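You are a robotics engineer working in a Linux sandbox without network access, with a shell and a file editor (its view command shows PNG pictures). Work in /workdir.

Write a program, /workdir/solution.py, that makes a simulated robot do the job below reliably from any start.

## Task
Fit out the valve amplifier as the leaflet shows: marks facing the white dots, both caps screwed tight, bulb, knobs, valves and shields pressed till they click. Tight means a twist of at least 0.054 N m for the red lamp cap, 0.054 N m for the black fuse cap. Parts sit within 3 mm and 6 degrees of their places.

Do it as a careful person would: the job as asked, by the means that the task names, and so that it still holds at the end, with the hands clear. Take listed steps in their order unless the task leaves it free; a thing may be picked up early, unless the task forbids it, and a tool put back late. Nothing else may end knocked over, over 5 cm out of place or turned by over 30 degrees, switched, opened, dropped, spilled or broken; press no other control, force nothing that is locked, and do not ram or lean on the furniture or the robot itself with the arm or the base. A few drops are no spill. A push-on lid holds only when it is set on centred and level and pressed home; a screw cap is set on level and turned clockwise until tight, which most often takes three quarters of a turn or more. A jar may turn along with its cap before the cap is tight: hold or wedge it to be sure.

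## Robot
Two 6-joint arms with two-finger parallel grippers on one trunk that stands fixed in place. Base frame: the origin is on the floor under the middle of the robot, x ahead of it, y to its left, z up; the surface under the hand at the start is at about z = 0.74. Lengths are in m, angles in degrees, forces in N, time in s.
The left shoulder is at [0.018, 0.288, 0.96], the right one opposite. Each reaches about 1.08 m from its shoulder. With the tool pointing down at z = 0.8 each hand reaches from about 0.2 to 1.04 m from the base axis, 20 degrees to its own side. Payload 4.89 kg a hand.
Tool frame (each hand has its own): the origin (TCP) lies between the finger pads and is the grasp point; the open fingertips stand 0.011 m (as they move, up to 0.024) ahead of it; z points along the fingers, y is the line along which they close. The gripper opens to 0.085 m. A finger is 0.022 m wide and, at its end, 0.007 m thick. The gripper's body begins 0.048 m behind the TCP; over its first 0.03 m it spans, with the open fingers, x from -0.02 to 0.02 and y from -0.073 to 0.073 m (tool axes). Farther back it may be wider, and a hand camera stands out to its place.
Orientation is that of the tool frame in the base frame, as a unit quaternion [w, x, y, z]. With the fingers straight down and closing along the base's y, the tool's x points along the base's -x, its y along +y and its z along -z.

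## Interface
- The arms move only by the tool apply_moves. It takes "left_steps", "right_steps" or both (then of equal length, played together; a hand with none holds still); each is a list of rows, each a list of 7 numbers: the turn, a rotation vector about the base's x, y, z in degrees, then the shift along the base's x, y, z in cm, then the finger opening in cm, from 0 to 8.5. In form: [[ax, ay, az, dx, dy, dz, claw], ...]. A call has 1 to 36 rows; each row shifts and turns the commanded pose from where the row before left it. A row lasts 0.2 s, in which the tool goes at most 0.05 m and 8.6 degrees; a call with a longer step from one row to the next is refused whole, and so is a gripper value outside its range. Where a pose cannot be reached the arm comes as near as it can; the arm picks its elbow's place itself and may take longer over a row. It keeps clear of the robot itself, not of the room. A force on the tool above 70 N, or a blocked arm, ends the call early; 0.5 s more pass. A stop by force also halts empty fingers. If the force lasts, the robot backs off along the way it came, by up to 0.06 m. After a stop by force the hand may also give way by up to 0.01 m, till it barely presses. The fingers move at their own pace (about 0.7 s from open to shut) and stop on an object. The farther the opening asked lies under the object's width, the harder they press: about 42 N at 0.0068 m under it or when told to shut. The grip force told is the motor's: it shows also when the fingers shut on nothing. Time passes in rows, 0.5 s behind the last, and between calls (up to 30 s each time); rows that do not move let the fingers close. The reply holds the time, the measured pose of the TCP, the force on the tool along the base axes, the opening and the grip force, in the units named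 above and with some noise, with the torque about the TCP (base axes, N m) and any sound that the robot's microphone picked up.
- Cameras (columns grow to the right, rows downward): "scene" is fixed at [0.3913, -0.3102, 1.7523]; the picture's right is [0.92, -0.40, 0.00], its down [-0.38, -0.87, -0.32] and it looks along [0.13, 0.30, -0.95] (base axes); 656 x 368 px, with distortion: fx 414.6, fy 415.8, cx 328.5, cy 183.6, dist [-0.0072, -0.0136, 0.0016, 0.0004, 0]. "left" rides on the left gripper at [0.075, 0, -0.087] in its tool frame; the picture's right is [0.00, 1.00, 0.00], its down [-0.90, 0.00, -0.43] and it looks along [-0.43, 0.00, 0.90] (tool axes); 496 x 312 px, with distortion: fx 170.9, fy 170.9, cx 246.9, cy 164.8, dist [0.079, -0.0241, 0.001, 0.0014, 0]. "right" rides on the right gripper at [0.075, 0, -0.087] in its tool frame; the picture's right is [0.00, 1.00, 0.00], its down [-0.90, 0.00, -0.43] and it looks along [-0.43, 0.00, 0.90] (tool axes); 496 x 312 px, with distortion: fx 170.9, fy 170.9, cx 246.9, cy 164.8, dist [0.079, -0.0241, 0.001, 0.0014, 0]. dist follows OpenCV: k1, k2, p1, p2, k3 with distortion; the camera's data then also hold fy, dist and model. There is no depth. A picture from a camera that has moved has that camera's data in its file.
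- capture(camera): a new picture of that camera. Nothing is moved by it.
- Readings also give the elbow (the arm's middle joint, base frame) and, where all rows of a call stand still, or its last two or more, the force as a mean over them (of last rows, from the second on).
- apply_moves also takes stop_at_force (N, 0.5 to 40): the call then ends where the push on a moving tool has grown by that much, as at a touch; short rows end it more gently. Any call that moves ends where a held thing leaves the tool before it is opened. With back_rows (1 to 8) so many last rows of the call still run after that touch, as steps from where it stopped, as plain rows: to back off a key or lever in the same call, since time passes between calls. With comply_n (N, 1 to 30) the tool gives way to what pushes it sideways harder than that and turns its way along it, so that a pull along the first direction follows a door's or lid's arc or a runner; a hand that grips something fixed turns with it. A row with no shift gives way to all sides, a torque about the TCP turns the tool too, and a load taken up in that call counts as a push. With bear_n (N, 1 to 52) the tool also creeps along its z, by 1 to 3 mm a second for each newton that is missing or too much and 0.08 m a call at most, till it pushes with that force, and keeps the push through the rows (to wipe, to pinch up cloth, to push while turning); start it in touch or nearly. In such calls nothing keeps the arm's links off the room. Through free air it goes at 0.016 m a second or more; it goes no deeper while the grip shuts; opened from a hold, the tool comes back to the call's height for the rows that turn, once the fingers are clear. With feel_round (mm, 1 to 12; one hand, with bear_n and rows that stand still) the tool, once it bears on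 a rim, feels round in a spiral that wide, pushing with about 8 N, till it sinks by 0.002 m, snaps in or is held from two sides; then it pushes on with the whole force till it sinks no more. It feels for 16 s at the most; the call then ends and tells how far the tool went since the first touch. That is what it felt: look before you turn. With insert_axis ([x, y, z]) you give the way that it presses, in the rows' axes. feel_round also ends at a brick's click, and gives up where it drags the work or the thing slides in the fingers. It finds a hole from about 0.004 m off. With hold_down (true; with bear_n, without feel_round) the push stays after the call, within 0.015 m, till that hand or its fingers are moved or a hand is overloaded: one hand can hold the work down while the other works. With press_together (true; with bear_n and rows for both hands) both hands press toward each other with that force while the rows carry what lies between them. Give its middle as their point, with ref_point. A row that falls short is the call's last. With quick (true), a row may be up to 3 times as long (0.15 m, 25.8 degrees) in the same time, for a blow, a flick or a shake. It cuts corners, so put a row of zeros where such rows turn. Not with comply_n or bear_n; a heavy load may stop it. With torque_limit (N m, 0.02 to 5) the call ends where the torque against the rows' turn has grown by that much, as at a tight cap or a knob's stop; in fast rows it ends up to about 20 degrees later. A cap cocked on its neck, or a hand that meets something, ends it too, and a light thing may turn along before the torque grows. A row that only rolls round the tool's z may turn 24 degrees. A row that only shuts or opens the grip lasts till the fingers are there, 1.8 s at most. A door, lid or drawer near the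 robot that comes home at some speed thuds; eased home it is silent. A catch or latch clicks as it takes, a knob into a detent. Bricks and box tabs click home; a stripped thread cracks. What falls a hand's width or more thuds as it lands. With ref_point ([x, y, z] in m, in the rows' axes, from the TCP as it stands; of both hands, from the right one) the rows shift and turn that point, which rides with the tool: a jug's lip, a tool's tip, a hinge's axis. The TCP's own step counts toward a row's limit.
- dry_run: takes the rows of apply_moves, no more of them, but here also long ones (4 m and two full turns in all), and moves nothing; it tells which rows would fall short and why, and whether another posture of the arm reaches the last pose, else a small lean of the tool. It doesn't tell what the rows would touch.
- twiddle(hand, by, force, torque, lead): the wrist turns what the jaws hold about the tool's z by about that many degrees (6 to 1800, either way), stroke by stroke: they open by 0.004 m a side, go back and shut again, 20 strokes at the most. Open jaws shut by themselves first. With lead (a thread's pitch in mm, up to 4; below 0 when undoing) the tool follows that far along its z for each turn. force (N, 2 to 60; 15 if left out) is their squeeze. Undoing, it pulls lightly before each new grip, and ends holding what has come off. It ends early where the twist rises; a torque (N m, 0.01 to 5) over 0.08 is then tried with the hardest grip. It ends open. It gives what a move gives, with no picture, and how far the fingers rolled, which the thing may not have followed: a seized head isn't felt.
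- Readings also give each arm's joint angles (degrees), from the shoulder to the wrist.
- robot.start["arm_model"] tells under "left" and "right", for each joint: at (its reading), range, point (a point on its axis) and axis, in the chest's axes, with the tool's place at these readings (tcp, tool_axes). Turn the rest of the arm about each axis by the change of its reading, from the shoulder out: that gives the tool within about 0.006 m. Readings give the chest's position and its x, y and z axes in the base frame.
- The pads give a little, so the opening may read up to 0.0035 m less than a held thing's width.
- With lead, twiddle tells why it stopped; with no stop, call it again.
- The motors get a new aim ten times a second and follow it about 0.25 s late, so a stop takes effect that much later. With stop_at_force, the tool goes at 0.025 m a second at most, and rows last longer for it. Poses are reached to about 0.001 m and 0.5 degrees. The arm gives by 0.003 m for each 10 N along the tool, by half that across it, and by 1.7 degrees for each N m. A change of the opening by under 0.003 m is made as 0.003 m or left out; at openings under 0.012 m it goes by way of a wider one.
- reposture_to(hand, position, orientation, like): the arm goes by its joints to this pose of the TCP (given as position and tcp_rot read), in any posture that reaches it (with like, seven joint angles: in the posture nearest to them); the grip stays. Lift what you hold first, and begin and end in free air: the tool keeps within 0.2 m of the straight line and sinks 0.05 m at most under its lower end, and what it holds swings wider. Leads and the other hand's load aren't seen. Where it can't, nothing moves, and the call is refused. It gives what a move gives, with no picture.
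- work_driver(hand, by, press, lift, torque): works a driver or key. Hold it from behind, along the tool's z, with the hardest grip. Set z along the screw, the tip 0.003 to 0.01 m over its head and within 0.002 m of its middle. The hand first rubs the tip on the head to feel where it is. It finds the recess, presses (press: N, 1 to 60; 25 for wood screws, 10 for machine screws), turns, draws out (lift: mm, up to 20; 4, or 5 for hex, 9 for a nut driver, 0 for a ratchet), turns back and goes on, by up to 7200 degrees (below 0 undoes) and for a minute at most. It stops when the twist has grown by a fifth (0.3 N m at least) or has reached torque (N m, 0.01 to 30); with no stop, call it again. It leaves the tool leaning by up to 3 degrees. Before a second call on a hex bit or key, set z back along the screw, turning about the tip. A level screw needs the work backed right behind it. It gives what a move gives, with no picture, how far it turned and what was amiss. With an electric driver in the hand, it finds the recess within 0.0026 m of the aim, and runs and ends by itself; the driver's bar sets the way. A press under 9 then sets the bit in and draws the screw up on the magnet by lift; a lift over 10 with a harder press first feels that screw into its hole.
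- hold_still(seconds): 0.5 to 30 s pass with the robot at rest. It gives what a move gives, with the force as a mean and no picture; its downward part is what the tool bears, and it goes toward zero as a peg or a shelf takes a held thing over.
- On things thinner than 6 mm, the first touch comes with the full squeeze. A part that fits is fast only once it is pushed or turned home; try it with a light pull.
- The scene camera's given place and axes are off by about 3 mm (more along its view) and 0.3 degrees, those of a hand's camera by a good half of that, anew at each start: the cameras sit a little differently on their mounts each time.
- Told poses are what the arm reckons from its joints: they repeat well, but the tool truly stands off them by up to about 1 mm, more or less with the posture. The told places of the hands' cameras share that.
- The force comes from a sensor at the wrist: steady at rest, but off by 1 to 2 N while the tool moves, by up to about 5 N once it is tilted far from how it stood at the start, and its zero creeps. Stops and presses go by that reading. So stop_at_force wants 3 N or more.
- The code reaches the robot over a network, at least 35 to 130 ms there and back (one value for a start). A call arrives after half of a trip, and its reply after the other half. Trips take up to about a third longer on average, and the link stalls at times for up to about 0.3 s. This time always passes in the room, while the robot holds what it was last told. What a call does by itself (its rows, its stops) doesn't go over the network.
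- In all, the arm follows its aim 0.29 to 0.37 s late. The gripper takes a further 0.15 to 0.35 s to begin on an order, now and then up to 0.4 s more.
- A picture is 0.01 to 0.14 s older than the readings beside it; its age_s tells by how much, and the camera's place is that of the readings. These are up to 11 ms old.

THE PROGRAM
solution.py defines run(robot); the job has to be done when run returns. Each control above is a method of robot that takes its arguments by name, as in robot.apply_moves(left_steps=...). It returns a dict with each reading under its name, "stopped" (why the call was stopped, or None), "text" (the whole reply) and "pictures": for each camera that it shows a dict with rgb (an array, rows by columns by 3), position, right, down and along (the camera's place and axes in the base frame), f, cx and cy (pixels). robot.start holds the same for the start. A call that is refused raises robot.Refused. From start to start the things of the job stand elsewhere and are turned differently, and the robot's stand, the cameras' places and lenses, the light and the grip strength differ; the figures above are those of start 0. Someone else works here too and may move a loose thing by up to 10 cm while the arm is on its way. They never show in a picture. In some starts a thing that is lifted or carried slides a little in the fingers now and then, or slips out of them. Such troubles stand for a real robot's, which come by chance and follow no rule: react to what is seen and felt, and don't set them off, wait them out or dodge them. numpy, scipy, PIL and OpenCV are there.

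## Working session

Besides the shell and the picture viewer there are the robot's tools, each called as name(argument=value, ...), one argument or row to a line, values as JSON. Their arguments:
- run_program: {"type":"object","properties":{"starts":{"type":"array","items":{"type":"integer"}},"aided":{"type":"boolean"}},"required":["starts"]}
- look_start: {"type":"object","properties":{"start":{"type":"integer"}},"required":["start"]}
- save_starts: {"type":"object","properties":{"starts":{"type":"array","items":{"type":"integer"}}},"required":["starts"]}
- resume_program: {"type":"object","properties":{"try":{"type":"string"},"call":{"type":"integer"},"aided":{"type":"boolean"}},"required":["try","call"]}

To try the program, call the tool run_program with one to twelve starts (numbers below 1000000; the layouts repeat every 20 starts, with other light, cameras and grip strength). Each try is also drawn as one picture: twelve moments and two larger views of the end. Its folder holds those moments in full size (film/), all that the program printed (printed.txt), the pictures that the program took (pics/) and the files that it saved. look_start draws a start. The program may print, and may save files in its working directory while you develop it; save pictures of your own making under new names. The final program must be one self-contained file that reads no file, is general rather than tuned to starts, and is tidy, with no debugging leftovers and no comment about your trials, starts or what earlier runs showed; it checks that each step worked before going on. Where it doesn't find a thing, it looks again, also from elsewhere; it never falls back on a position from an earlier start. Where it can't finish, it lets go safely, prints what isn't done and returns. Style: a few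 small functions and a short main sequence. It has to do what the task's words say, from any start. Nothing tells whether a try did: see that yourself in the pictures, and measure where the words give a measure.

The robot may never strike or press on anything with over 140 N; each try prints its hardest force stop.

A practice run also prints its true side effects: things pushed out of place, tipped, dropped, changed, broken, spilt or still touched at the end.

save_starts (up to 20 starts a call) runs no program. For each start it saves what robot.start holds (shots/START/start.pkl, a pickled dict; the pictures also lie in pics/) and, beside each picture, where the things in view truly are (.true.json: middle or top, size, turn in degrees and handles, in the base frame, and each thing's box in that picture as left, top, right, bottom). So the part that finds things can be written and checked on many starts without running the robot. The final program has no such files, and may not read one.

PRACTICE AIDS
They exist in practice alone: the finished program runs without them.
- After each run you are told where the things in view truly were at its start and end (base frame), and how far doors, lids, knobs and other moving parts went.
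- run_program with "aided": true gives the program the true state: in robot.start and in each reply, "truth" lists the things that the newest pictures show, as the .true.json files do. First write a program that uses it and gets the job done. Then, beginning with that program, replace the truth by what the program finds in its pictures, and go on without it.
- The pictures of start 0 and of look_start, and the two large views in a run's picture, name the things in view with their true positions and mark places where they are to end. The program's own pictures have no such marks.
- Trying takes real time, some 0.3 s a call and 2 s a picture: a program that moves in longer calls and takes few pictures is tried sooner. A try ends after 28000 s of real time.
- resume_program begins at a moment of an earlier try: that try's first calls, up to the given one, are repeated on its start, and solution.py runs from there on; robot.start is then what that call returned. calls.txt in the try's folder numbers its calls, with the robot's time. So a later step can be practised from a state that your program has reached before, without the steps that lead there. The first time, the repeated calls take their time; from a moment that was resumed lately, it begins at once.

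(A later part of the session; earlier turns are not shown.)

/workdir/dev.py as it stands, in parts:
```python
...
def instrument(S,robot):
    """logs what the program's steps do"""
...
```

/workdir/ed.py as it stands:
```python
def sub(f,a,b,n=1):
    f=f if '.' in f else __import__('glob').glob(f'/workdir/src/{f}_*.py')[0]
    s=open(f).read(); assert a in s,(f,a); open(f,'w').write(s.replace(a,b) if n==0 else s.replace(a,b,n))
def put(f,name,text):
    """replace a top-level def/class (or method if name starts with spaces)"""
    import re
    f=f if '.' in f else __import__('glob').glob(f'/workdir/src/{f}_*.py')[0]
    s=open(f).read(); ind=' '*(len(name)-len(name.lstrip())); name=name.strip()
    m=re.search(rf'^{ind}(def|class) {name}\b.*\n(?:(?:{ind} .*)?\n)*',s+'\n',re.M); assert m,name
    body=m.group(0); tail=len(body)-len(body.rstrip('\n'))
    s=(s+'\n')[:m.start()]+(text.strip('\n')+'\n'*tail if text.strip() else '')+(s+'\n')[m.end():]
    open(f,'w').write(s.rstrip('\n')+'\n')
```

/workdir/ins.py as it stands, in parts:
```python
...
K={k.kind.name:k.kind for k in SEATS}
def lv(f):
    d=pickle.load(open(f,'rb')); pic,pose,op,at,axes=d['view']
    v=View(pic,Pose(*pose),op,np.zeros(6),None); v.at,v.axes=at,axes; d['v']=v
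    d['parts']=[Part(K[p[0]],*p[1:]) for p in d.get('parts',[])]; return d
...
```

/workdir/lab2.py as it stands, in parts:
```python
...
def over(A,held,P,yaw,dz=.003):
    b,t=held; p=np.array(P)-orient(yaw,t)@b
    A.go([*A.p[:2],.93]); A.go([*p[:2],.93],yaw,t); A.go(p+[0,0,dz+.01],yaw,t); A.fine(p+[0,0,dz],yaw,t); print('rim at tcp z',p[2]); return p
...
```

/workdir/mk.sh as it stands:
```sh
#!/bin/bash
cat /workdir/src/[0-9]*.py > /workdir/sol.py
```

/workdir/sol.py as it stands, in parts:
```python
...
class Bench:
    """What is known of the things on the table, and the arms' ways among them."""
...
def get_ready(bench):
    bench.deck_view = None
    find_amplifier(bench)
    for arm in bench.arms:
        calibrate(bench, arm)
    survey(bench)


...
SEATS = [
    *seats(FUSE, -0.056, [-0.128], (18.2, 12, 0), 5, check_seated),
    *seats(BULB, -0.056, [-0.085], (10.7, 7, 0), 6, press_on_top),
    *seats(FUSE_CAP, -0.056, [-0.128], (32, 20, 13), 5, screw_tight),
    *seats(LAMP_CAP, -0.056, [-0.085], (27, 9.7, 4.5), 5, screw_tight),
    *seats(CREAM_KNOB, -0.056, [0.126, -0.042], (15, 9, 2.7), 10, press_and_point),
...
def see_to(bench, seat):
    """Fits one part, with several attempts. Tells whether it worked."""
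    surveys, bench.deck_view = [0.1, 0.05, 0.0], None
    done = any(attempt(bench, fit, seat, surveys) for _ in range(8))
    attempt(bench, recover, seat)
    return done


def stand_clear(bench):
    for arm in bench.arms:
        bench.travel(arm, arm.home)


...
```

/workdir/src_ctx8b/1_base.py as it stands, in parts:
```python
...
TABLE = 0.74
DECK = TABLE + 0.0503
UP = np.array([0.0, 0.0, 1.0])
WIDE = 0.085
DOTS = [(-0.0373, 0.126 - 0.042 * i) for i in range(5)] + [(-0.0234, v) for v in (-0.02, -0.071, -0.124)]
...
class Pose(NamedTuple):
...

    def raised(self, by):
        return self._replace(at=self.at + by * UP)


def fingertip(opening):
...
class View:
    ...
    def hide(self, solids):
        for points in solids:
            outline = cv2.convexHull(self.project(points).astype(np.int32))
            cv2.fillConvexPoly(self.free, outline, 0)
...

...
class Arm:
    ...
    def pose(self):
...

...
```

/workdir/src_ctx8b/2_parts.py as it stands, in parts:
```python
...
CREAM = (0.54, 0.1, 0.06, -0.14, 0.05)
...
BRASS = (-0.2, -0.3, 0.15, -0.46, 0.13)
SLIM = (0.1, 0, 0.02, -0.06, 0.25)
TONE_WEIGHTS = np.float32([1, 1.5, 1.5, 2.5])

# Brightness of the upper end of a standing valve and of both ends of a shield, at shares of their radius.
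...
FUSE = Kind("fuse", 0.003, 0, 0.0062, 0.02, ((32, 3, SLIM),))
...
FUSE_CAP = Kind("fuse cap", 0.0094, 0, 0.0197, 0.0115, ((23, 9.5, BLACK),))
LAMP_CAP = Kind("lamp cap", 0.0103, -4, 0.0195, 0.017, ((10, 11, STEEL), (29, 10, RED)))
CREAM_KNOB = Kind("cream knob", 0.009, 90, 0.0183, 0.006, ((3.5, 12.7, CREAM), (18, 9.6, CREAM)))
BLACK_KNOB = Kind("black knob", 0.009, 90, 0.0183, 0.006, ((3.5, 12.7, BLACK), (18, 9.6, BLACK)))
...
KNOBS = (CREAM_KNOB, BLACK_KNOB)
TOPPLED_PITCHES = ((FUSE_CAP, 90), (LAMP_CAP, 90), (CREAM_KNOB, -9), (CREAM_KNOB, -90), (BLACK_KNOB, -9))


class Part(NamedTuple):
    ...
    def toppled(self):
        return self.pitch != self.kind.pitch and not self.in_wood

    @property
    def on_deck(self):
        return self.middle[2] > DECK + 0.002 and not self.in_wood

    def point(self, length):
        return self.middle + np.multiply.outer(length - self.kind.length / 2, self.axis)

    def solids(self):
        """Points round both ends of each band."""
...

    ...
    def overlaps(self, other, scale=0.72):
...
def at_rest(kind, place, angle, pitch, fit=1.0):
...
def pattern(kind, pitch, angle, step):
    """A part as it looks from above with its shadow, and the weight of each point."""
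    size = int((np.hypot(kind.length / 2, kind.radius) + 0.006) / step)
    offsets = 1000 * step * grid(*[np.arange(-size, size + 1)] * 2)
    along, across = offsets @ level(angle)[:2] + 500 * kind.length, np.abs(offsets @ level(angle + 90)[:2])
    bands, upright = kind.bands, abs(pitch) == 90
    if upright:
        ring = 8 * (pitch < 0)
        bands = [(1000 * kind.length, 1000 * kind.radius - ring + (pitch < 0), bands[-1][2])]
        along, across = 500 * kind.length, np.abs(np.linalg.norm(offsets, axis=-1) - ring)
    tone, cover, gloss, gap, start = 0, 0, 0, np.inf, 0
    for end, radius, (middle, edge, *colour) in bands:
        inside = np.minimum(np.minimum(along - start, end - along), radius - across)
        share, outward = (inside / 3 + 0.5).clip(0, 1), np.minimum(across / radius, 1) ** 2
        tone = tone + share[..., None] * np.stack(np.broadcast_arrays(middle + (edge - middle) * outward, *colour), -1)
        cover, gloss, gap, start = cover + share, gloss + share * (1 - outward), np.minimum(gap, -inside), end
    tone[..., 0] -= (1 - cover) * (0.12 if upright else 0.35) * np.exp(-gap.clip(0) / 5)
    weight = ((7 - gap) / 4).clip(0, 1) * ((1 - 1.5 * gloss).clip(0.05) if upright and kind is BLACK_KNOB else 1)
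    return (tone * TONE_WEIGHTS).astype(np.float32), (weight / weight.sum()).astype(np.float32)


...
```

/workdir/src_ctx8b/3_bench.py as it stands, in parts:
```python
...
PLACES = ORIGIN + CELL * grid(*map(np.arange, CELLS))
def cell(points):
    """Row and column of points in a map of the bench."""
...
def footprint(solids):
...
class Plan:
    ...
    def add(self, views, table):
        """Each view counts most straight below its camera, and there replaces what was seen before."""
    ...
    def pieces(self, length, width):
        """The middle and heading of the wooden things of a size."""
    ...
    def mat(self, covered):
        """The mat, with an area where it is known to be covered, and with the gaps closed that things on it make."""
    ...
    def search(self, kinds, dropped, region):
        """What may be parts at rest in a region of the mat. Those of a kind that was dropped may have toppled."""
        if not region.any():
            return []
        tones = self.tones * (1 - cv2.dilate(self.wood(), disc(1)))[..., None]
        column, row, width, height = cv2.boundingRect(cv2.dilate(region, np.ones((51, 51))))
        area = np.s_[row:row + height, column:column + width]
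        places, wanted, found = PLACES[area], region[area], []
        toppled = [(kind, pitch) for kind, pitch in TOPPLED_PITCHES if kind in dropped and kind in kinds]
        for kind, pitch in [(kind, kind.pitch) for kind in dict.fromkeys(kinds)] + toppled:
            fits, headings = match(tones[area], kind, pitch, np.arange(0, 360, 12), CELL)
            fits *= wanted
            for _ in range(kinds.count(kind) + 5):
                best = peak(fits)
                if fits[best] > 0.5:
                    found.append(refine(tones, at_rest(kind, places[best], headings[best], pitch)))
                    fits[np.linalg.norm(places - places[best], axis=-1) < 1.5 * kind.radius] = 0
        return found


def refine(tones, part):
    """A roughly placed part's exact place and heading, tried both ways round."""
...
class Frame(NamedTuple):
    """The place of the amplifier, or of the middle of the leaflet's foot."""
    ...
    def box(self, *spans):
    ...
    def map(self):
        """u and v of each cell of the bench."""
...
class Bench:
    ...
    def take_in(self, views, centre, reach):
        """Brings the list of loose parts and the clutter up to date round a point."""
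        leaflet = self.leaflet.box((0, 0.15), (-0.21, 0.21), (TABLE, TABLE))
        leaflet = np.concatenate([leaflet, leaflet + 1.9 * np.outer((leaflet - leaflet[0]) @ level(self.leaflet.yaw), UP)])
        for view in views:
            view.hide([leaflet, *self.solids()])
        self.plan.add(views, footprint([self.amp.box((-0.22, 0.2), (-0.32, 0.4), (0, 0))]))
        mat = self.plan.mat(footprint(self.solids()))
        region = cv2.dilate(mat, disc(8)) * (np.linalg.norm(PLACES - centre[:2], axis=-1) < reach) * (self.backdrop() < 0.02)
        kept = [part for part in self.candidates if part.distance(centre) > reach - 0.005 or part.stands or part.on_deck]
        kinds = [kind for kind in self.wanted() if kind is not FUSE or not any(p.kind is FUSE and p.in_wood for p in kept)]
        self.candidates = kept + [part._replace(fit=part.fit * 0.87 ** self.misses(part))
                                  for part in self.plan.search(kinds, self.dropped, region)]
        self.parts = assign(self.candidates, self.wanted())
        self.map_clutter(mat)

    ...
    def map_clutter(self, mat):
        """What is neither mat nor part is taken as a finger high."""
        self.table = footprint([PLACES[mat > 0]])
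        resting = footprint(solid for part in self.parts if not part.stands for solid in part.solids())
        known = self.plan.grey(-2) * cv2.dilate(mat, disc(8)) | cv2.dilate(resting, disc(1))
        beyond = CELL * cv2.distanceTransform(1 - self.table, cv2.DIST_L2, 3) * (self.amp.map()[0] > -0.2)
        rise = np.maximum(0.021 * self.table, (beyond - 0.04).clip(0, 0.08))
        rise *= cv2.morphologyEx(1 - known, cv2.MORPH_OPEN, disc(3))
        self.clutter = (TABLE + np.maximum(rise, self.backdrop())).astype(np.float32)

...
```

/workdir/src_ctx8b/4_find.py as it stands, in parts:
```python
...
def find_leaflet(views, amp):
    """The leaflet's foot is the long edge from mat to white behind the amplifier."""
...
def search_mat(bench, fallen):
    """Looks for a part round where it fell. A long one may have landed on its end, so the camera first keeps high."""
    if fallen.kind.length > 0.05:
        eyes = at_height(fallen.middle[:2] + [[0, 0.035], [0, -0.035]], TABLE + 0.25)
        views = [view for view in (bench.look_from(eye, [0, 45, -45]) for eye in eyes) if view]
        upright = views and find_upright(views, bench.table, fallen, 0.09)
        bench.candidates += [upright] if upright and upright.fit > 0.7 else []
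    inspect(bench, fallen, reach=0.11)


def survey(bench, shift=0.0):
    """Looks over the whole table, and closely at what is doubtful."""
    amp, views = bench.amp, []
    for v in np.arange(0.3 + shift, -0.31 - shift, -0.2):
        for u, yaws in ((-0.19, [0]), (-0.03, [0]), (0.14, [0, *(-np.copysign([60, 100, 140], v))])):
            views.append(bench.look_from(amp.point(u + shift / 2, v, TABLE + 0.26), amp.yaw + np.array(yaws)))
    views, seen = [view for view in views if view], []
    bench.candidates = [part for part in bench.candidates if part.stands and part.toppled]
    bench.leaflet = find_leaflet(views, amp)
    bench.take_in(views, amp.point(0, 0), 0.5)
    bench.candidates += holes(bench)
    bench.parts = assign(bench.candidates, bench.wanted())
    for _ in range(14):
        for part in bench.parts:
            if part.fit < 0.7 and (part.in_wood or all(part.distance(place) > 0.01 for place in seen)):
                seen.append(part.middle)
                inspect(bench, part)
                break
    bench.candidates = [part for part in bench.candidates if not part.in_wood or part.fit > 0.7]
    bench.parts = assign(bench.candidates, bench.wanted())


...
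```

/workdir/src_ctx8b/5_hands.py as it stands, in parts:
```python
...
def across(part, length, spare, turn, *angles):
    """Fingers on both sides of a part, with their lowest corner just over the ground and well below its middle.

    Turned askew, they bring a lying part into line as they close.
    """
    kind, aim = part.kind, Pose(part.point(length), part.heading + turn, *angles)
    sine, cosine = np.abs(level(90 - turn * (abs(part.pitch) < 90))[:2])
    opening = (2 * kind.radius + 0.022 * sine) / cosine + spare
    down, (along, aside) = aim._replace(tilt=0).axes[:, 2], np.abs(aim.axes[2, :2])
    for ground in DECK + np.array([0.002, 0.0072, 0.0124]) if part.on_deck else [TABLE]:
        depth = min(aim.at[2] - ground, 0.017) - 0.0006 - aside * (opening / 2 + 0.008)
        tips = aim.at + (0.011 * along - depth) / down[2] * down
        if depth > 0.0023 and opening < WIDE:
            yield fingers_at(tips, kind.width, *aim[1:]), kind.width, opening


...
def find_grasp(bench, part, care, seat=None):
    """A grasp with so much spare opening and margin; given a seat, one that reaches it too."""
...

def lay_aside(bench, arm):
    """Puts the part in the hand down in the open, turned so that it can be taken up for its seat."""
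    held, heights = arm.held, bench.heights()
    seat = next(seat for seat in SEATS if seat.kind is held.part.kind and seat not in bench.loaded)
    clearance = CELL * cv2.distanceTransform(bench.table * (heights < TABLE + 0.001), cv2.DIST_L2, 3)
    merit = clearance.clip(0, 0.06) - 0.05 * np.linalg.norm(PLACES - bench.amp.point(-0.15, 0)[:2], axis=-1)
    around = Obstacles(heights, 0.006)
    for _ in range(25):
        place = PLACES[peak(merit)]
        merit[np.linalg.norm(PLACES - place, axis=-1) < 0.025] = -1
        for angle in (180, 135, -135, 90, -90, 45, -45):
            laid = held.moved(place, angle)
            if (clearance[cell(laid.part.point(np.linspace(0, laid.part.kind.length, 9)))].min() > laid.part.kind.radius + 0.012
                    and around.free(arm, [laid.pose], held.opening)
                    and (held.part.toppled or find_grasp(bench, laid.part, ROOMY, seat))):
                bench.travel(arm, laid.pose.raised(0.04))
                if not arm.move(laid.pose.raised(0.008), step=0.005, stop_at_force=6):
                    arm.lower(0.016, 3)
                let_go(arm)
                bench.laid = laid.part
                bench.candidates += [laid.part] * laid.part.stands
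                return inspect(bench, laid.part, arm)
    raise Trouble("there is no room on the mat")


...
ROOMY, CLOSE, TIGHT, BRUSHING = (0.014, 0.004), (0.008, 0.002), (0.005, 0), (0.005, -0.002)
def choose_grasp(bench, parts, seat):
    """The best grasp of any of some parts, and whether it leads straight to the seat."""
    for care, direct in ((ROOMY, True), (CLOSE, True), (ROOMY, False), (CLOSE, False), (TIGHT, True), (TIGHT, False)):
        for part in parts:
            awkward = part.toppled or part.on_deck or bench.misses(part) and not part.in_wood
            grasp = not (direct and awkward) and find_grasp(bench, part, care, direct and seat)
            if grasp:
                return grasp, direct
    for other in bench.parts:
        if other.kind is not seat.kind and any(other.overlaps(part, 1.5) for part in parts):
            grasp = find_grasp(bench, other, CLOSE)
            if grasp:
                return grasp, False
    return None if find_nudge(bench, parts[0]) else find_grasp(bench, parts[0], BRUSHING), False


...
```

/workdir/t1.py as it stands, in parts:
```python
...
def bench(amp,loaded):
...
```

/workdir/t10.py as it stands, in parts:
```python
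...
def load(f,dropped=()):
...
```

```bash
cd /workdir && cp -r src src_ctx9a && python - <<'E'
from ed import *
sub('1','DECK = TABLE + 0.0503\n','DECK = TABLE + 0.0503\nRACK = TABLE + 0.021\n')
sub('2','SLIM = (0.1, 0, 0.02, -0.06, 0.25)\n','SLIM = (0.1, 0, 0.02, -0.06, 0.25)\nHOLE = (-1, -0.6, 0.03, -0.01, 0.02)\n')
sub('2','TOPPLED_PITCHES = ((FUSE_CAP, 90), (LAMP_CAP, 90), (CREAM_KNOB, -9), (CREAM_KNOB, -90), (BLACK_KNOB, -9))\n',
'''TOPPLED_PITCHES = (*product(KNOBS, (-9, -90)), (FUSE_CAP, 90), (FUSE_CAP, -90), (LAMP_CAP, 90))

# What shows of a part that is upside down, as a ring: its radius and half its width in mm, and its tone.
UNDERSIDES = {CREAM_KNOB: (8, 5.7, CREAM), BLACK_KNOB: (0, 4.2, HOLE), FUSE_CAP: (0, 8.5, HOLE)}
''')
sub('2','''        ring = 8 * (pitch < 0)
        bands = [(1000 * kind.length, 1000 * kind.radius - ring + (pitch < 0), bands[-1][2])]
''','''        ring, *face = UNDERSIDES[kind] if pitch < 0 else (0, 1000 * kind.radius, bands[-1][2])
        bands = [(1000 * kind.length, *face)]
''')
sub('2','((1 - 1.5 * gloss).clip(0.05) if upright and kind is BLACK_KNOB else 1)','((1 - 1.5 * gloss).clip(0.05) if (kind, pitch) == (BLACK_KNOB, 90) else 1)')
sub('2','''        return self.pitch != self.kind.pitch and not self.in_wood
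''','''        return self.pitch != self.kind.pitch and not self.in_wood and self.kind is not FUSE

    @property
    def aloft(self):
        """Whether it has come to rest on the rack or on the amplifier."""
        return self.middle[2] > RACK and not self.stands
''')
sub('2','''        return self.middle[2] > DECK + 0.002 and not self.in_wood''','''        return self.aloft and self.middle[2] > DECK + 0.002''')
sub('3','''        places, wanted, found = PLACES[area], region[area], []
''','''        places, wanted, found = PLACES[area], region[area], []
        rack = footprint(Frame(*middle, angle).box((-0.087, 0.087), (-0.047, 0.047), (0, 0))
                         for middle, angle in self.pieces(0.18, 0.1))
''')
sub('3','''                    found.append(refine(tones, at_rest(kind, places[best], headings[best], pitch)))
''','''                    part = refine(tones, at_rest(kind, places[best], headings[best], pitch))
                    found.append(part.raised((RACK - TABLE) * rack[cell(part.middle)] * (kind in dropped)))
''')
sub('2','''    def point(self, length):''','''    def raised(self, by):
        return self._replace(middle=self.middle + by * UP)

    def point(self, length):''')
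sub('3','"""What may be parts at rest in a region of the mat. Those of a kind that was dropped may have toppled."""','"""What may be parts at rest in a region. Those of a kind that was dropped may be toppled or on the rack."""')
sub('3','not any(p.kind is FUSE and p.in_wood for p in kept)]','not any(p.kind is FUSE and p.stands for p in kept)]')
sub('3','rise = np.maximum(0.021 * self.table,','rise = np.maximum((RACK - TABLE) * self.table,')
sub('4','if fallen.kind.length > 0.05:','if fallen.kind.length > 0.03:')
sub('4','if part.stands and part.toppled]','if part.stands and not part.in_wood]')
sub('5','if part.on_deck else [TABLE]:','if part.on_deck else [RACK if part.aloft else TABLE]:')
sub('5','awkward = part.toppled or part.on_deck or','awkward = part.toppled or part.aloft or')
sub('5','''(held.part.toppled or find_grasp(bench, laid.part, ROOMY, seat))):''','''(laid.part.toppled != held.part.toppled or handy(bench, laid.part, seat))):''')
sub('5','''def lay_aside(bench, arm):''','''def handy(bench, part, seat):
    """Whether a part could be taken up for its seat, or a toppled one so as to tip it over."""
    grasp = find_grasp(bench, part, ROOMY, not part.toppled and seat)
    return grasp and (grasp.pose.tilt > 40 or not part.toppled)


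def lay_aside(bench, arm):''')
E
./mk.sh; cat > t25.py <<'E'
from t1 import *
from multiprocessing import Pool
cv2.setNumThreads(1)
def true(a):
    r,n,c,k=a
    d=lv(f'runs/037_start{r}/insp_{n:03d}.pkl'); v=d['v']; b=bench(d['amp'],d['loaded']); v.hide(b.solids())
    b.plan.add([v],footprint([b.amp.box((-0.22, 0.2), (-0.32, 0.4), (0, 0))]))
    reg=np.uint8(np.linalg.norm(PLACES-c,axis=-1)<.05); k=K[k]
    f=b.plan.search([k,BLACK_KNOB],[k],reg)
    return r,n,[(p.kind.name,p.pitch,p.middle.round(3).tolist(),round(float(p.fit),2)) for p in sorted(f,key=lambda p:-p.fit)[:3]]
def false(s):
    amp,vs,T=load(f'data/{s}.pkl'); b=bench(tuple(amp),[0]); b.leaflet=find_leaflet(vs,amp); b.dropped=[BLACK_KNOB,FUSE_CAP]
    b.take_in(vs,amp.point(0,0),.5)
    c=[p for p in b.candidates if p.pitch==-90 and not any(q.pitch!=-90 and q.overlaps(p) for q in b.parts)]
    return s,len(b.parts),[(p.kind.name,p.pitch,round(float(p.fit),2)) for p in b.parts if p.toppled or p.aloft],'free:',[(p.kind.name,round(float(p.fit),2),p.middle.round(2).tolist()) for p in sorted(c,key=lambda p:-p.fit)[:2]]
if __name__=='__main__':
    P=Pool(2)
    for r in P.map(true,((315,34,(.457,.105),'black knob'),(312,63,(.442,.109),'black knob'),(312,66,(.439,.098),'black knob'),(316,21,(.406,-.066),'fuse cap'),(316,23,(.406,-.066),'fuse cap'),(316,26,(.406,-.066),'fuse cap'))): print(*r)
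    for r in P.map(false,range(20)): print(*r)
E
time python t25.py
```

```text
315 34 [('black knob', -90, [0.456, 0.104, 0.749], 0.85), ('black knob', -9, [0.45, 0.108, 0.751], 0.55)]
312 63 [('black knob', -90, [0.441, 0.109, 0.749], 0.88), ('black knob', -9, [0.442, 0.116, 0.751], 0.59)]
312 66 [('black knob', -90, [0.439, 0.099, 0.749], 0.84), ('black knob', -9, [0.433, 0.102, 0.751], 0.61)]
316 21 [('fuse cap', -90, [0.408, -0.066, 0.752], 0.67), ('fuse cap', 0, [0.403, -0.067, 0.749], 0.59), ('fuse cap', 90, [0.405, -0.066, 0.752], 0.59)]
316 23 [('black knob', 90, [0.389, -0.064, 0.749], 0.78), ('fuse cap', -90, [0.413, -0.067, 0.752], 0.76), ('fuse cap', 0, [0.389, -0.064, 0.749], 0.7)]
316 26 [('fuse cap', -90, [0.413, -0.067, 0.752], 0.8), ('black knob', 90, [0.389, -0.064, 0.749], 0.8), ('fuse cap', 0, [0.389, -0.064, 0.749], 0.7)]
0 17 [] free: [('fuse cap', 0.68, [0.7, -0.16, 0.75]), ('fuse cap', 0.66, [0.67, -0.16, 0.75])]
1 17 [] free: [('black knob', 0.61, [0.69, 0.07, 0.75]), ('black knob', 0.61, [0.56, -0.26, 0.75])]
2 17 [] free: [('fuse cap', 0.71, [0.92, -0.27, 0.75]), ('fuse cap', 0.67, [0.6, 0.1, 0.75])]
3 16 [] free: [('fuse cap', 0.66, [0.97, 0.14, 0.75]), ('black knob', 0.63, [0.61, -0.21, 0.75])]
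4 17 [] free: [('fuse cap', 0.66, [0.63, -0.21, 0.75]), ('black knob', 0.59, [0.8, -0.07, 0.75])]
5 16 [] free: [('fuse cap', 0.74, [0.91, 0.1, 0.75]), ('black knob', 0.61, [0.91, 0.1, 0.75])]
6 17 [] free: [('black knob', 0.61, [0.68, 0.23, 0.75]), ('black knob', 0.59, [0.79, -0.2, 0.75])]
7 17 [] free: [('black knob', 0.57, [0.44, -0.01, 0.75])]
8 17 [] free: [('black knob', 0.64, [0.74, -0.13, 0.75]), ('black knob', 0.62, [0.76, -0.1, 0.75])]
9 17 [] free: [('black knob', 0.65, [0.43, -0.01, 0.75]), ('fuse cap', 0.64, [0.43, -0.01, 0.75])]
10 17 [] free: [('fuse cap', 0.63, [0.5, -0.28, 0.75]), ('black knob', 0.61, [0.52, -0.32, 0.75])]
11 17 [] free: [('black knob', 0.57, [0.77, -0.2, 0.75]), ('black knob', 0.56, [0.89, 0.24, 0.75])]
12 17 [] free: [('fuse cap', 0.67, [0.91, -0.13, 0.75]), ('black knob', 0.67, [0.91, -0.13, 0.75])]
13 17 [] free: [('fuse cap', 0.72, [1.01, -0.13, 0.75]), ('black knob', 0.6, [1.01, -0.13, 0.75])]
14 17 [] free: [('black knob', 0.63, [0.57, -0.22, 0.75]), ('black knob', 0.56, [0.88, 0.23, 0.75])]
15 17 [] free: [('black knob', 0.6, [0.56, -0.13, 0.75])]
16 17 [] free: [('black knob', 0.58, [0.53, 0.08, 0.75]), ('black knob', 0.58, [0.54, -0.33, 0.75])]
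17 17 [] free: [('black knob', 0.58, [0.54, -0.22, 0.75])]
18 17 [] free: [('fuse cap', 0.62, [0.63, -0.06, 0.75])]
19 17 [('black knob', -9, 0.68)] free: [('fuse cap', 0.7, [0.96, -0.23, 0.75]), ('black knob', 0.65, [0.96, -0.23, 0.75])]
real	4m21.217s
user	7m41.669s
sys	0m3.470s
```

```bash
cd /workdir && for a in "302 516" "312 374" "315 418" "316 240"; do set -- $a; grep -E "^$2 " runs/037_start$1/calls.txt; grep -E "^  #$2 " runs/037_start$1/log.txt | cut -c1-140; done; grep -E "^FIT|^DROP|^FAILED" runs/037_start315/log.txt | head -14 | cut -c1-80
cat > res_exp.py <<'E'
import sys; sys.path.insert(0,'/workdir')
import dev, sol, numpy as np
from sol import *
CASES=TABLE_OF_CASES
def run(robot):
    t=robot.start['time']; n=CASES[min(CASES,key=lambda x:abs(x-t))]
    spy=dev.instrument(sol,robot); S=sol
    pics={s:robot.capture(camera=s) for s in ('left','right')}
    spy.start={**pics['right'],'pictures':{s:pics[s]['pictures'][s] for s in pics}}
    b=Bench(spy); b.loaded=SEATS[:n]; b.dropped=[SEATS[n].kind]; S.get_ready(b)
    print(n,S.see_to(b,SEATS[n])); S.stand_clear(b)
E
```

```text
516 1305.0 s apply_moves
  #516 R 2  t 1305.0 [0.5054, -0.0818, 0.8595] F [-1.0, 0.0, -0.5] w 0.0192 0.1 
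374 1045.0 s apply_moves
  #374 L 2  t 1045.0 [0.5327, 0.2265, 0.8633] F [-1.2, 0.6, -0.7] w 0.0192 0.1 
418 1055.2 s capture
  #418 pic left
240 575.4 s apply_moves
  #240 R 2  t 575.4 [0.436, -0.0828, 0.8684] F [-1.1, 1.5, -0.4] w 0.0209 0.1 
FIT 0 fuse call 52 t 127.9
FIT 1 bulb call 76 t 178.6
FIT 2 fuse cap call 135 t 292.7
FIT 3 lamp cap call 210 t 527.5
DROP lamp cap row 6/29 [0.4693, -0.0758, 0.8889] heard: thud 
FIT 4 cream knob call 303 t 807.7
FIT 5 cream knob call 326 t 852.6
FIT 6 black knob call 353 t 907.4
FIT 7 black knob call 380 t 971.3
DROP black knob row 2/11 [0.4798, 0.1313, 0.853]  
FIT 8 black knob call 418 t 1055.1
FAILED black knob
FIT 9 small valve call 536 t 1297.6
DROP small valve row 6/7 [0.4434, 0.1085, 0.8015]  
```

```bash
cd /workdir && sed 's/TABLE_OF_CASES/{1305:8,1045:5,1055.2:8,575.4:2}/' res_exp.py > solution.py
```

```text
(no output)
```

resume_program(
  try="037_start302",
  call=516,
  aided=true,
)

```text
start 302: the program crashed; ended at 1305 s after 2 calls; force stops 0; side effects: none; picture: runs/038_start302/film.png
truly, at the start (base frame, m): mains fuse middle [0.498, -0.223, 0.761], turned -95.0 degrees; small valve middle [0.587, 0.267, 0.75], turned -25.0 degrees; valve shield middle [0.625, -0.244, 0.755], turned -65.0 degrees; small valve middle [0.705, 0.194, 0.75], turned -82.0 degrees; valve shield middle [0.411, -0.229, 0.755], turned 8.0 degrees; small valve middle [0.539, 0.124, 0.75], turned -174.0 degrees; valve shield middle [0.701, -0.254, 0.755], turned -148.0 degrees; power valve middle [0.414, 0.232, 0.756], turned 114.0 degrees; power valve middle [0.381, 0.032, 0.756], turned 131.0 degrees; rectifier valve middle [0.386, -0.128, 0.756], turned -78.0 degrees; cream amplifier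 knob middle [0.455, -0.095, 0.749], turned 162.0 degrees; black amplifier knob middle [0.448, -0.151, 0.749], turned 153.0 degrees; black amplifier knob middle [0.544, -0.315, 0.749], turned -165.0 degrees; black amplifier knob middle [0.463, -0.005, 0.749], turned 141.0 degrees; cream amplifier knob middle [0.731, -0.156, 0.749], turned 35.0 degrees; pilot bulb middle [0.398, -0.348, 0.745], turned -69.0 degrees
truly, at the end (base frame, m): small valve middle [0.587, 0.267, 0.75], turned -25.0 degrees; valve shield middle [0.625, -0.244, 0.755], turned -65.0 degrees; small valve middle [0.705, 0.194, 0.75], turned -82.0 degrees; valve shield middle [0.411, -0.229, 0.755], turned 8.0 degrees; small valve middle [0.539, 0.124, 0.75], turned -174.0 degrees; valve shield middle [0.701, -0.254, 0.755], turned -148.0 degrees; power valve middle [0.414, 0.232, 0.756], turned 114.0 degrees; power valve middle [0.381, 0.032, 0.756], turned 131.0 degrees; rectifier valve middle [0.386, -0.128, 0.756], turned -78.0 degrees; cream amplifier knob middle [0.54, -0.082, 0.802], turned -90.0 degrees; black amplifier knob middle [0.483, -0.066, 0.751], turned 122.0 degrees; black amplifier knob middle [0.54, 0.002, 0.802], turned -90.0 degrees; black amplifier knob middle [0.54, 0.044, 0.802], turned -90.0 degrees; cream amplifier knob middle [0.54, 0.086, 0.802], turned -91.0 degrees; red lamp cap middle [0.54, -0.125, 0.81], turned 93.0 degrees; black fuse cap middle [0.54, -0.168, 0.815], turned 127.0 degrees
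Traceback (most recent call last):
  File "solution.py", line 10, in run
    b=Bench(spy); b.loaded=SEATS[:n]; b.dropped=[SEATS[n].kind]; S.get_ready(b)
  File "/workdir/sol.py", line 656, in __init__
    self.arms = [Arm(robot, "left"), Arm(robot, "right")]
                 ~~~^^^^^^^^^^^^^^^
  File "/workdir/sol.py", line 158, in __init__
    self.mount = np.append(camera_axes(picture).inv().apply(picture["position"] - self.pose.at), np.zeros(3))
                                                                                  ^^^^^^^^^
  File "/workdir/sol.py", line 170, in pose
    yaw, lean, tilt = Rotation.from_matrix(self.axes * [-1, 1, -1]).as_euler("ZXY", degrees=True)
                                           ^^^^^^^^^
  File "/workdir/sol.py", line 166, in axes
    return Rotation.from_quat(np.roll(self.reply[self.side + "_tcp_rot"], -1)).as_matrix()
                                      ~~~~~~~~~~^^^^^^^^^^^^^^^^^^^^^^^^
KeyError: 'left_tcp_rot'
```

resume_program(
  try="037_start312",
  call=374,
  aided=true,
)

```text
start 312: the program crashed; ended at 1045 s after 2 calls; force stops 0; side effects: none; picture: runs/039_start312/film.png
truly, at the start (base frame, m): mains fuse middle [0.572, -0.2, 0.761], turned -93.0 degrees; small valve middle [0.672, 0.43, 0.75], turned -150.0 degrees; valve shield middle [0.443, 0.031, 0.755], turned 88.0 degrees; small valve middle [0.725, 0.215, 0.75], turned -154.0 degrees; valve shield middle [0.771, -0.202, 0.755], turned -165.0 degrees; small valve middle [0.415, 0.257, 0.75], turned 44.0 degrees; valve shield middle [0.466, -0.099, 0.755], turned -175.0 degrees; power valve middle [0.708, 0.307, 0.756], turned 124.0 degrees; power valve middle [0.596, 0.465, 0.756], turned 1.0 degrees; rectifier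 valve middle [0.463, 0.379, 0.756], turned 29.0 degrees; cream amplifier knob middle [0.396, -0.067, 0.749], turned -170.0 degrees; black amplifier knob middle [0.448, 0.089, 0.749], turned 9.0 degrees; black amplifier knob middle [0.375, -0.238, 0.749], turned -175.0 degrees; black amplifier knob middle [0.414, -0.145, 0.749], turned -27.0 degrees; cream amplifier knob middle [0.523, 0.398, 0.749], turned 33.0 degrees; pilot bulb middle [0.636, -0.128, 0.745], turned -37.0 degrees
truly, at the end (base frame, m): small valve middle [0.672, 0.43, 0.75], turned -150.0 degrees; valve shield middle [0.443, 0.031, 0.755], turned 88.0 degrees; small valve middle [0.725, 0.215, 0.75], turned -154.0 degrees; valve shield middle [0.771, -0.202, 0.755], turned -165.0 degrees; small valve middle [0.415, 0.257, 0.75], turned 44.0 degrees; valve shield middle [0.466, -0.099, 0.755], turned -175.0 degrees; power valve middle [0.708, 0.307, 0.756], turned 124.0 degrees; power valve middle [0.596, 0.465, 0.756], turned 1.0 degrees; rectifier valve middle [0.463, 0.379, 0.756], turned 29.0 degrees; cream amplifier knob middle [0.54, 0.186, 0.802], turned -91.0 degrees; black amplifier knob middle [0.448, 0.089, 0.749], turned 9.0 degrees; black amplifier knob middle [0.375, -0.238, 0.749], turned -175.0 degrees; black amplifier knob middle [0.414, -0.145, 0.749], turned -27.0 degrees; cream amplifier knob middle [0.527, 0.282, 0.768], turned -5.0 degrees; red lamp cap middle [0.54, -0.025, 0.81], turned -122.0 degrees; black fuse cap middle [0.54, -0.068, 0.815], turned 59.0 degrees
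Traceback (most recent call last):
  File "solution.py", line 10, in run
    b=Bench(spy); b.loaded=SEATS[:n]; b.dropped=[SEATS[n].kind]; S.get_ready(b)
  File "/workdir/sol.py", line 656, in __init__
    self.arms = [Arm(robot, "left"), Arm(robot, "right")]
                 ~~~^^^^^^^^^^^^^^^
  File "/workdir/sol.py", line 158, in __init__
    self.mount = np.append(camera_axes(picture).inv().apply(picture["position"] - self.pose.at), np.zeros(3))
                                                                                  ^^^^^^^^^
  File "/workdir/sol.py", line 170, in pose
    yaw, lean, tilt = Rotation.from_matrix(self.axes * [-1, 1, -1]).as_euler("ZXY", degrees=True)
                                           ^^^^^^^^^
  File "/workdir/sol.py", line 166, in axes
    return Rotation.from_quat(np.roll(self.reply[self.side + "_tcp_rot"], -1)).as_matrix()
                                      ~~~~~~~~~~^^^^^^^^^^^^^^^^^^^^^^^^
KeyError: 'left_tcp_rot'
```

resume_program(
  try="037_start315",
  call=418,
  aided=true,
)

```text
start 315: the program crashed; ended at 1055 s after 2 calls; force stops 0; side effects: none; picture: runs/040_start315/film.png
truly, at the start (base frame, m): mains fuse middle [0.678, -0.169, 0.761], turned -96.0 degrees; small valve middle [0.444, 0.29, 0.75], turned -135.0 degrees; valve shield middle [0.657, -0.107, 0.755], turned -71.0 degrees; small valve middle [0.541, 0.414, 0.75], turned -179.0 degrees; valve shield middle [0.412, 0.005, 0.755], turned 73.0 degrees; small valve middle [0.692, 0.436, 0.75], turned -171.0 degrees; valve shield middle [0.559, -0.108, 0.755], turned -42.0 degrees; power valve middle [0.62, 0.424, 0.755], turned -129.0 degrees; power valve middle [0.424, 0.353, 0.756], turned 122.0 degrees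; rectifier valve middle [0.714, 0.312, 0.756], turned 31.0 degrees; cream amplifier knob middle [0.45, -0.145, 0.749], turned -101.0 degrees; black amplifier knob middle [0.433, 0.182, 0.749], turned 48.0 degrees; black amplifier knob middle [0.466, 0.125, 0.749], turned -123.0 degrees; black amplifier knob middle [0.442, 0.455, 0.749], turned -116.0 degrees; cream amplifier knob middle [0.408, -0.072, 0.749], turned 13.0 degrees; pilot bulb middle [0.821, -0.196, 0.745], turned -63.0 degrees
truly, at the end (base frame, m): small valve middle [0.444, 0.29, 0.75], turned -135.0 degrees; valve shield middle [0.657, -0.107, 0.755], turned -71.0 degrees; small valve middle [0.541, 0.414, 0.75], turned -179.0 degrees; valve shield middle [0.412, 0.005, 0.755], turned 73.0 degrees; small valve middle [0.692, 0.436, 0.75], turned -171.0 degrees; valve shield middle [0.559, -0.108, 0.755], turned -42.0 degrees; power valve middle [0.62, 0.424, 0.755], turned -129.0 degrees; power valve middle [0.424, 0.353, 0.756], turned 122.0 degrees; rectifier valve middle [0.714, 0.312, 0.756], turned 31.0 degrees; cream amplifier knob middle [0.54, 0.236, 0.802], turned -90.0 degrees; black amplifier knob middle [0.54, 0.194, 0.802], turned -90.0 degrees; black amplifier knob middle [0.457, 0.105, 0.749], turned 103.0 degrees; black amplifier knob middle [0.54, 0.152, 0.802], turned -90.0 degrees; cream amplifier knob middle [0.54, 0.068, 0.802], turned -90.0 degrees; red lamp cap middle [0.54, 0.025, 0.81], turned 168.0 degrees; black fuse cap middle [0.54, -0.018, 0.815], turned 94.0 degrees
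Traceback (most recent call last):
  File "solution.py", line 10, in run
    b=Bench(spy); b.loaded=SEATS[:n]; b.dropped=[SEATS[n].kind]; S.get_ready(b)
  File "/workdir/sol.py", line 656, in __init__
    self.arms = [Arm(robot, "left"), Arm(robot, "right")]
                 ~~~^^^^^^^^^^^^^^^
  File "/workdir/sol.py", line 158, in __init__
    self.mount = np.append(camera_axes(picture).inv().apply(picture["position"] - self.pose.at), np.zeros(3))
                                                                                  ^^^^^^^^^
  File "/workdir/sol.py", line 170, in pose
    yaw, lean, tilt = Rotation.from_matrix(self.axes * [-1, 1, -1]).as_euler("ZXY", degrees=True)
                                           ^^^^^^^^^
  File "/workdir/sol.py", line 166, in axes
    return Rotation.from_quat(np.roll(self.reply[self.side + "_tcp_rot"], -1)).as_matrix()
                                      ~~~~~~~~~~^^^^^^^^^^^^^^^^^^^^^^^^
KeyError: 'left_tcp_rot'
```

resume_program(
  try="037_start316",
  call=240,
  aided=true,
)

```text
start 316: the program crashed; ended at 576 s after 2 calls; force stops 0; side effects: none; picture: runs/041_start316/film.png
truly, at the start (base frame, m): mains fuse middle [0.636, -0.391, 0.761], turned -62.0 degrees; small valve middle [0.42, 0.159, 0.75], turned 112.0 degrees; valve shield middle [0.529, -0.305, 0.755], turned -104.0 degrees; small valve middle [0.396, 0.061, 0.75], turned -85.0 degrees; valve shield middle [0.448, -0.143, 0.755], turned -96.0 degrees; small valve middle [0.453, 0.21, 0.75], turned -135.0 degrees; valve shield middle [0.746, -0.116, 0.755], turned -135.0 degrees; power valve middle [0.674, 0.231, 0.756], turned -109.0 degrees; power valve middle [0.716, 0.177, 0.756], turned 63.0 degrees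; rectifier valve middle [0.724, -0.038, 0.756], turned 84.0 degrees; cream amplifier knob middle [0.674, -0.302, 0.749], turned 102.0 degrees; black amplifier knob middle [0.399, -0.066, 0.749], turned -92.0 degrees; black amplifier knob middle [0.461, -0.2, 0.749], turned -168.0 degrees; black amplifier knob middle [0.446, -0.01, 0.749], turned -115.0 degrees; cream amplifier knob middle [0.384, -0.29, 0.749], turned 164.0 degrees; pilot bulb middle [0.456, -0.269, 0.745], turned -171.0 degrees
truly, at the end (base frame, m): mains fuse middle [0.54, -0.218, 0.806], turned -84.0 degrees; small valve middle [0.42, 0.159, 0.75], turned 112.0 degrees; valve shield middle [0.529, -0.305, 0.755], turned -104.0 degrees; small valve middle [0.396, 0.061, 0.75], turned -85.0 degrees; valve shield middle [0.448, -0.143, 0.755], turned -96.0 degrees; small valve middle [0.453, 0.21, 0.75], turned -135.0 degrees; valve shield middle [0.746, -0.116, 0.755], turned -135.0 degrees; power valve middle [0.674, 0.231, 0.756], turned -109.0 degrees; power valve middle [0.716, 0.177, 0.756], turned 63.0 degrees; rectifier valve middle [0.724, -0.038, 0.756], turned 84.0 degrees; cream amplifier knob middle [0.674, -0.302, 0.749], turned 102.0 degrees; black amplifier knob middle [0.388, -0.063, 0.749], turned -80.0 degrees; black amplifier knob middle [0.428, -0.226, 0.749], turned 89.0 degrees; black amplifier knob middle [0.446, -0.01, 0.749], turned -115.0 degrees; cream amplifier knob middle [0.384, -0.29, 0.749], turned 164.0 degrees; pilot bulb middle [0.54, -0.175, 0.804], turned -105.0 degrees
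Traceback (most recent call last):
  File "solution.py", line 10, in run
    b=Bench(spy); b.loaded=SEATS[:n]; b.dropped=[SEATS[n].kind]; S.get_ready(b)
  File "/workdir/sol.py", line 656, in __init__
    self.arms = [Arm(robot, "left"), Arm(robot, "right")]
                 ~~~^^^^^^^^^^^^^^^
  File "/workdir/sol.py", line 158, in __init__
    self.mount = np.append(camera_axes(picture).inv().apply(picture["position"] - self.pose.at), np.zeros(3))
                                                                                  ^^^^^^^^^
  File "/workdir/sol.py", line 170, in pose
    yaw, lean, tilt = Rotation.from_matrix(self.axes * [-1, 1, -1]).as_euler("ZXY", degrees=True)
                                           ^^^^^^^^^
  File "/workdir/sol.py", line 166, in axes
    return Rotation.from_quat(np.roll(self.reply[self.side + "_tcp_rot"], -1)).as_matrix()
                                      ~~~~~~~~~~^^^^^^^^^^^^^^^^^^^^^^^^
KeyError: 'left_tcp_rot'
```

```bash
cd /workdir && python - <<'E'
from ed import *
sub('res_exp.py',"spy.start={**pics['right'],","spy.start={**robot.hold_still(seconds=.5),")
E
sed 's/TABLE_OF_CASES/{1305:8,1045:5,1055.2:8,575.4:2}/' res_exp.py > solution.py
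```

```text
(no output)
```

resume_program(
  try="037_start312",
  call=374,
  aided=true,
)

```text
start 312: the program ran to its end; ended at 1290 s after 98 calls; force stops 0; side effects: none; picture: runs/042_start312/film.png
truly, at the start (base frame, m): mains fuse middle [0.572, -0.2, 0.761], turned -93.0 degrees; small valve middle [0.672, 0.43, 0.75], turned -150.0 degrees; valve shield middle [0.443, 0.031, 0.755], turned 88.0 degrees; small valve middle [0.725, 0.215, 0.75], turned -154.0 degrees; valve shield middle [0.771, -0.202, 0.755], turned -165.0 degrees; small valve middle [0.415, 0.257, 0.75], turned 44.0 degrees; valve shield middle [0.466, -0.099, 0.755], turned -175.0 degrees; power valve middle [0.708, 0.307, 0.756], turned 124.0 degrees; power valve middle [0.596, 0.465, 0.756], turned 1.0 degrees; rectifier valve middle [0.463, 0.379, 0.756], turned 29.0 degrees; cream amplifier knob middle [0.396, -0.067, 0.749], turned -170.0 degrees; black amplifier knob middle [0.448, 0.089, 0.749], turned 9.0 degrees; black amplifier knob middle [0.375, -0.238, 0.749], turned -175.0 degrees; black amplifier knob middle [0.414, -0.145, 0.749], turned -27.0 degrees; cream amplifier knob middle [0.523, 0.398, 0.749], turned 33.0 degrees; pilot bulb middle [0.636, -0.128, 0.745], turned -37.0 degrees
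truly, at the end (base frame, m): small valve middle [0.672, 0.43, 0.75], turned -150.0 degrees; valve shield middle [0.443, 0.031, 0.755], turned 88.0 degrees; small valve middle [0.725, 0.215, 0.75], turned -154.0 degrees; valve shield middle [0.771, -0.202, 0.755], turned -165.0 degrees; small valve middle [0.415, 0.257, 0.75], turned 44.0 degrees; valve shield middle [0.466, -0.099, 0.755], turned -175.0 degrees; power valve middle [0.708, 0.307, 0.756], turned 124.0 degrees; power valve middle [0.596, 0.465, 0.756], turned 1.0 degrees; rectifier valve middle [0.463, 0.379, 0.756], turned 29.0 degrees; cream amplifier knob middle [0.54, 0.186, 0.802], turned -91.0 degrees; black amplifier knob middle [0.448, 0.089, 0.749], turned 9.0 degrees; black amplifier knob middle [0.375, -0.238, 0.749], turned -175.0 degrees; black amplifier knob middle [0.414, -0.145, 0.749], turned -27.0 degrees; cream amplifier knob middle [0.54, 0.018, 0.802], turned -90.0 degrees; red lamp cap middle [0.54, -0.025, 0.81], turned -122.0 degrees; black fuse cap middle [0.54, -0.068, 0.815], turned 59.0 degrees
truly, parts that move: brown flat box inner wall turns from 90 (shut) to 0 (open) degrees: -0 at the start, -0 to -0 on the way, -0 at the end
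5 True
```

resume_program(
  try="037_start302",
  call=516,
  aided=true,
)

```text
start 302: the program ran to its end; ended at 1596 s after 126 calls; force stops 0; side effects: none; picture: runs/043_start302/film.png
truly, at the start (base frame, m): mains fuse middle [0.498, -0.223, 0.761], turned -95.0 degrees; small valve middle [0.587, 0.267, 0.75], turned -25.0 degrees; valve shield middle [0.625, -0.244, 0.755], turned -65.0 degrees; small valve middle [0.705, 0.194, 0.75], turned -82.0 degrees; valve shield middle [0.411, -0.229, 0.755], turned 8.0 degrees; small valve middle [0.539, 0.124, 0.75], turned -174.0 degrees; valve shield middle [0.701, -0.254, 0.755], turned -148.0 degrees; power valve middle [0.414, 0.232, 0.756], turned 114.0 degrees; power valve middle [0.381, 0.032, 0.756], turned 131.0 degrees; rectifier valve middle [0.386, -0.128, 0.756], turned -78.0 degrees; cream amplifier knob middle [0.455, -0.095, 0.749], turned 162.0 degrees; black amplifier knob middle [0.448, -0.151, 0.749], turned 153.0 degrees; black amplifier knob middle [0.544, -0.315, 0.749], turned -165.0 degrees; black amplifier knob middle [0.463, -0.005, 0.749], turned 141.0 degrees; cream amplifier knob middle [0.731, -0.156, 0.749], turned 35.0 degrees; pilot bulb middle [0.398, -0.348, 0.745], turned -69.0 degrees
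truly, at the end (base frame, m): small valve middle [0.587, 0.267, 0.75], turned -25.0 degrees; valve shield middle [0.625, -0.244, 0.755], turned -65.0 degrees; small valve middle [0.705, 0.194, 0.75], turned -82.0 degrees; valve shield middle [0.411, -0.229, 0.755], turned 8.0 degrees; valve shield middle [0.701, -0.254, 0.755], turned -148.0 degrees; power valve middle [0.414, 0.232, 0.756], turned 114.0 degrees; power valve middle [0.381, 0.032, 0.756], turned 131.0 degrees; rectifier valve middle [0.386, -0.128, 0.756], turned -78.0 degrees; cream amplifier knob middle [0.54, -0.082, 0.802], turned -90.0 degrees; black amplifier knob middle [0.54, -0.04, 0.802], turned -90.0 degrees; black amplifier knob middle [0.54, 0.002, 0.802], turned -90.0 degrees; black amplifier knob middle [0.54, 0.044, 0.802], turned -90.0 degrees; cream amplifier knob middle [0.54, 0.086, 0.802], turned -91.0 degrees; red lamp cap middle [0.54, -0.125, 0.81], turned 93.0 degrees; black fuse cap middle [0.54, -0.168, 0.815], turned 127.0 degrees; maple guitar neck middle [0.493, -0.867, 0.774], turned -90.0 degrees
truly, parts that move: brown flat box left front ear turns from 90 (shut) to 0 (open) degrees: -0 at the start, -0 to -0 on the way, -0 at the end
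8 True
```

resume_program(
  try="037_start315",
  call=418,
  aided=true,
)

```text
start 315: the program ran to its end; ended at 1350 s after 128 calls; force stops 0; side effects: none; picture: runs/044_start315/film.png
truly, at the start (base frame, m): mains fuse middle [0.678, -0.169, 0.761], turned -96.0 degrees; small valve middle [0.444, 0.29, 0.75], turned -135.0 degrees; valve shield middle [0.657, -0.107, 0.755], turned -71.0 degrees; small valve middle [0.541, 0.414, 0.75], turned -179.0 degrees; valve shield middle [0.412, 0.005, 0.755], turned 73.0 degrees; small valve middle [0.692, 0.436, 0.75], turned -171.0 degrees; valve shield middle [0.559, -0.108, 0.755], turned -42.0 degrees; power valve middle [0.62, 0.424, 0.755], turned -129.0 degrees; power valve middle [0.424, 0.353, 0.756], turned 122.0 degrees; rectifier valve middle [0.714, 0.312, 0.756], turned 31.0 degrees; cream amplifier knob middle [0.45, -0.145, 0.749], turned -101.0 degrees; black amplifier knob middle [0.433, 0.182, 0.749], turned 48.0 degrees; black amplifier knob middle [0.466, 0.125, 0.749], turned -123.0 degrees; black amplifier knob middle [0.442, 0.455, 0.749], turned -116.0 degrees; cream amplifier knob middle [0.408, -0.072, 0.749], turned 13.0 degrees; pilot bulb middle [0.821, -0.196, 0.745], turned -63.0 degrees
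truly, at the end (base frame, m): small valve middle [0.444, 0.29, 0.75], turned -135.0 degrees; valve shield middle [0.657, -0.107, 0.755], turned -71.0 degrees; small valve middle [0.541, 0.414, 0.75], turned -179.0 degrees; valve shield middle [0.412, 0.005, 0.755], turned 73.0 degrees; small valve middle [0.692, 0.436, 0.75], turned -171.0 degrees; valve shield middle [0.559, -0.108, 0.755], turned -42.0 degrees; power valve middle [0.62, 0.424, 0.755], turned -129.0 degrees; power valve middle [0.424, 0.353, 0.756], turned 122.0 degrees; rectifier valve middle [0.714, 0.312, 0.756], turned 31.0 degrees; cream amplifier knob middle [0.54, 0.236, 0.802], turned -90.0 degrees; black amplifier knob middle [0.54, 0.194, 0.802], turned -90.0 degrees; black amplifier knob middle [0.54, 0.11, 0.802], turned -91.0 degrees; black amplifier knob middle [0.54, 0.152, 0.802], turned -90.0 degrees; cream amplifier knob middle [0.54, 0.068, 0.802], turned -90.0 degrees; red lamp cap middle [0.54, 0.025, 0.81], turned 168.0 degrees; black fuse cap middle [0.54, -0.018, 0.815], turned 94.0 degrees
truly, parts that move: brown flat box inner wall turns from 90 (shut) to 0 (open) degrees: -0 at the start, -0 to -0 on the way, -0 at the end
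8 True
```

resume_program(
  try="037_start316",
  call=240,
  aided=true,
)

```text
start 316: the program ran to its end; ended at 1011 s after 157 calls; force stops 0; side effects: none; picture: runs/045_start316/film.png
truly, at the start (base frame, m): mains fuse middle [0.636, -0.391, 0.761], turned -62.0 degrees; small valve middle [0.42, 0.159, 0.75], turned 112.0 degrees; valve shield middle [0.529, -0.305, 0.755], turned -104.0 degrees; small valve middle [0.396, 0.061, 0.75], turned -85.0 degrees; valve shield middle [0.448, -0.143, 0.755], turned -96.0 degrees; small valve middle [0.453, 0.21, 0.75], turned -135.0 degrees; valve shield middle [0.746, -0.116, 0.755], turned -135.0 degrees; power valve middle [0.674, 0.231, 0.756], turned -109.0 degrees; power valve middle [0.716, 0.177, 0.756], turned 63.0 degrees; rectifier valve middle [0.724, -0.038, 0.756], turned 84.0 degrees; cream amplifier knob middle [0.674, -0.302, 0.749], turned 102.0 degrees; black amplifier knob middle [0.399, -0.066, 0.749], turned -92.0 degrees; black amplifier knob middle [0.461, -0.2, 0.749], turned -168.0 degrees; black amplifier knob middle [0.446, -0.01, 0.749], turned -115.0 degrees; cream amplifier knob middle [0.384, -0.29, 0.749], turned 164.0 degrees; pilot bulb middle [0.456, -0.269, 0.745], turned -171.0 degrees
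truly, at the end (base frame, m): small valve middle [0.42, 0.159, 0.75], turned 112.0 degrees; valve shield middle [0.529, -0.305, 0.755], turned -104.0 degrees; small valve middle [0.396, 0.061, 0.75], turned -85.0 degrees; valve shield middle [0.448, -0.143, 0.755], turned -96.0 degrees; small valve middle [0.453, 0.21, 0.75], turned -135.0 degrees; valve shield middle [0.746, -0.116, 0.755], turned -135.0 degrees; power valve middle [0.674, 0.231, 0.756], turned -109.0 degrees; power valve middle [0.716, 0.177, 0.756], turned 63.0 degrees; rectifier valve middle [0.724, -0.038, 0.756], turned 84.0 degrees; cream amplifier knob middle [0.674, -0.302, 0.749], turned 102.0 degrees; black amplifier knob middle [0.388, -0.063, 0.749], turned -80.0 degrees; black amplifier knob middle [0.428, -0.226, 0.749], turned 89.0 degrees; black amplifier knob middle [0.446, -0.01, 0.749], turned -115.0 degrees; cream amplifier knob middle [0.384, -0.29, 0.749], turned 164.0 degrees; pilot bulb middle [0.54, -0.175, 0.804], turned -105.0 degrees; red lamp cap middle [0.532, -0.363, 0.75], turned -89.0 degrees
truly, parts that move: brown flat box left front ear turns from 90 (shut) to 0 (open) degrees: -0 at the start, -0 to -0 on the way, -0 at the end
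2 True
```

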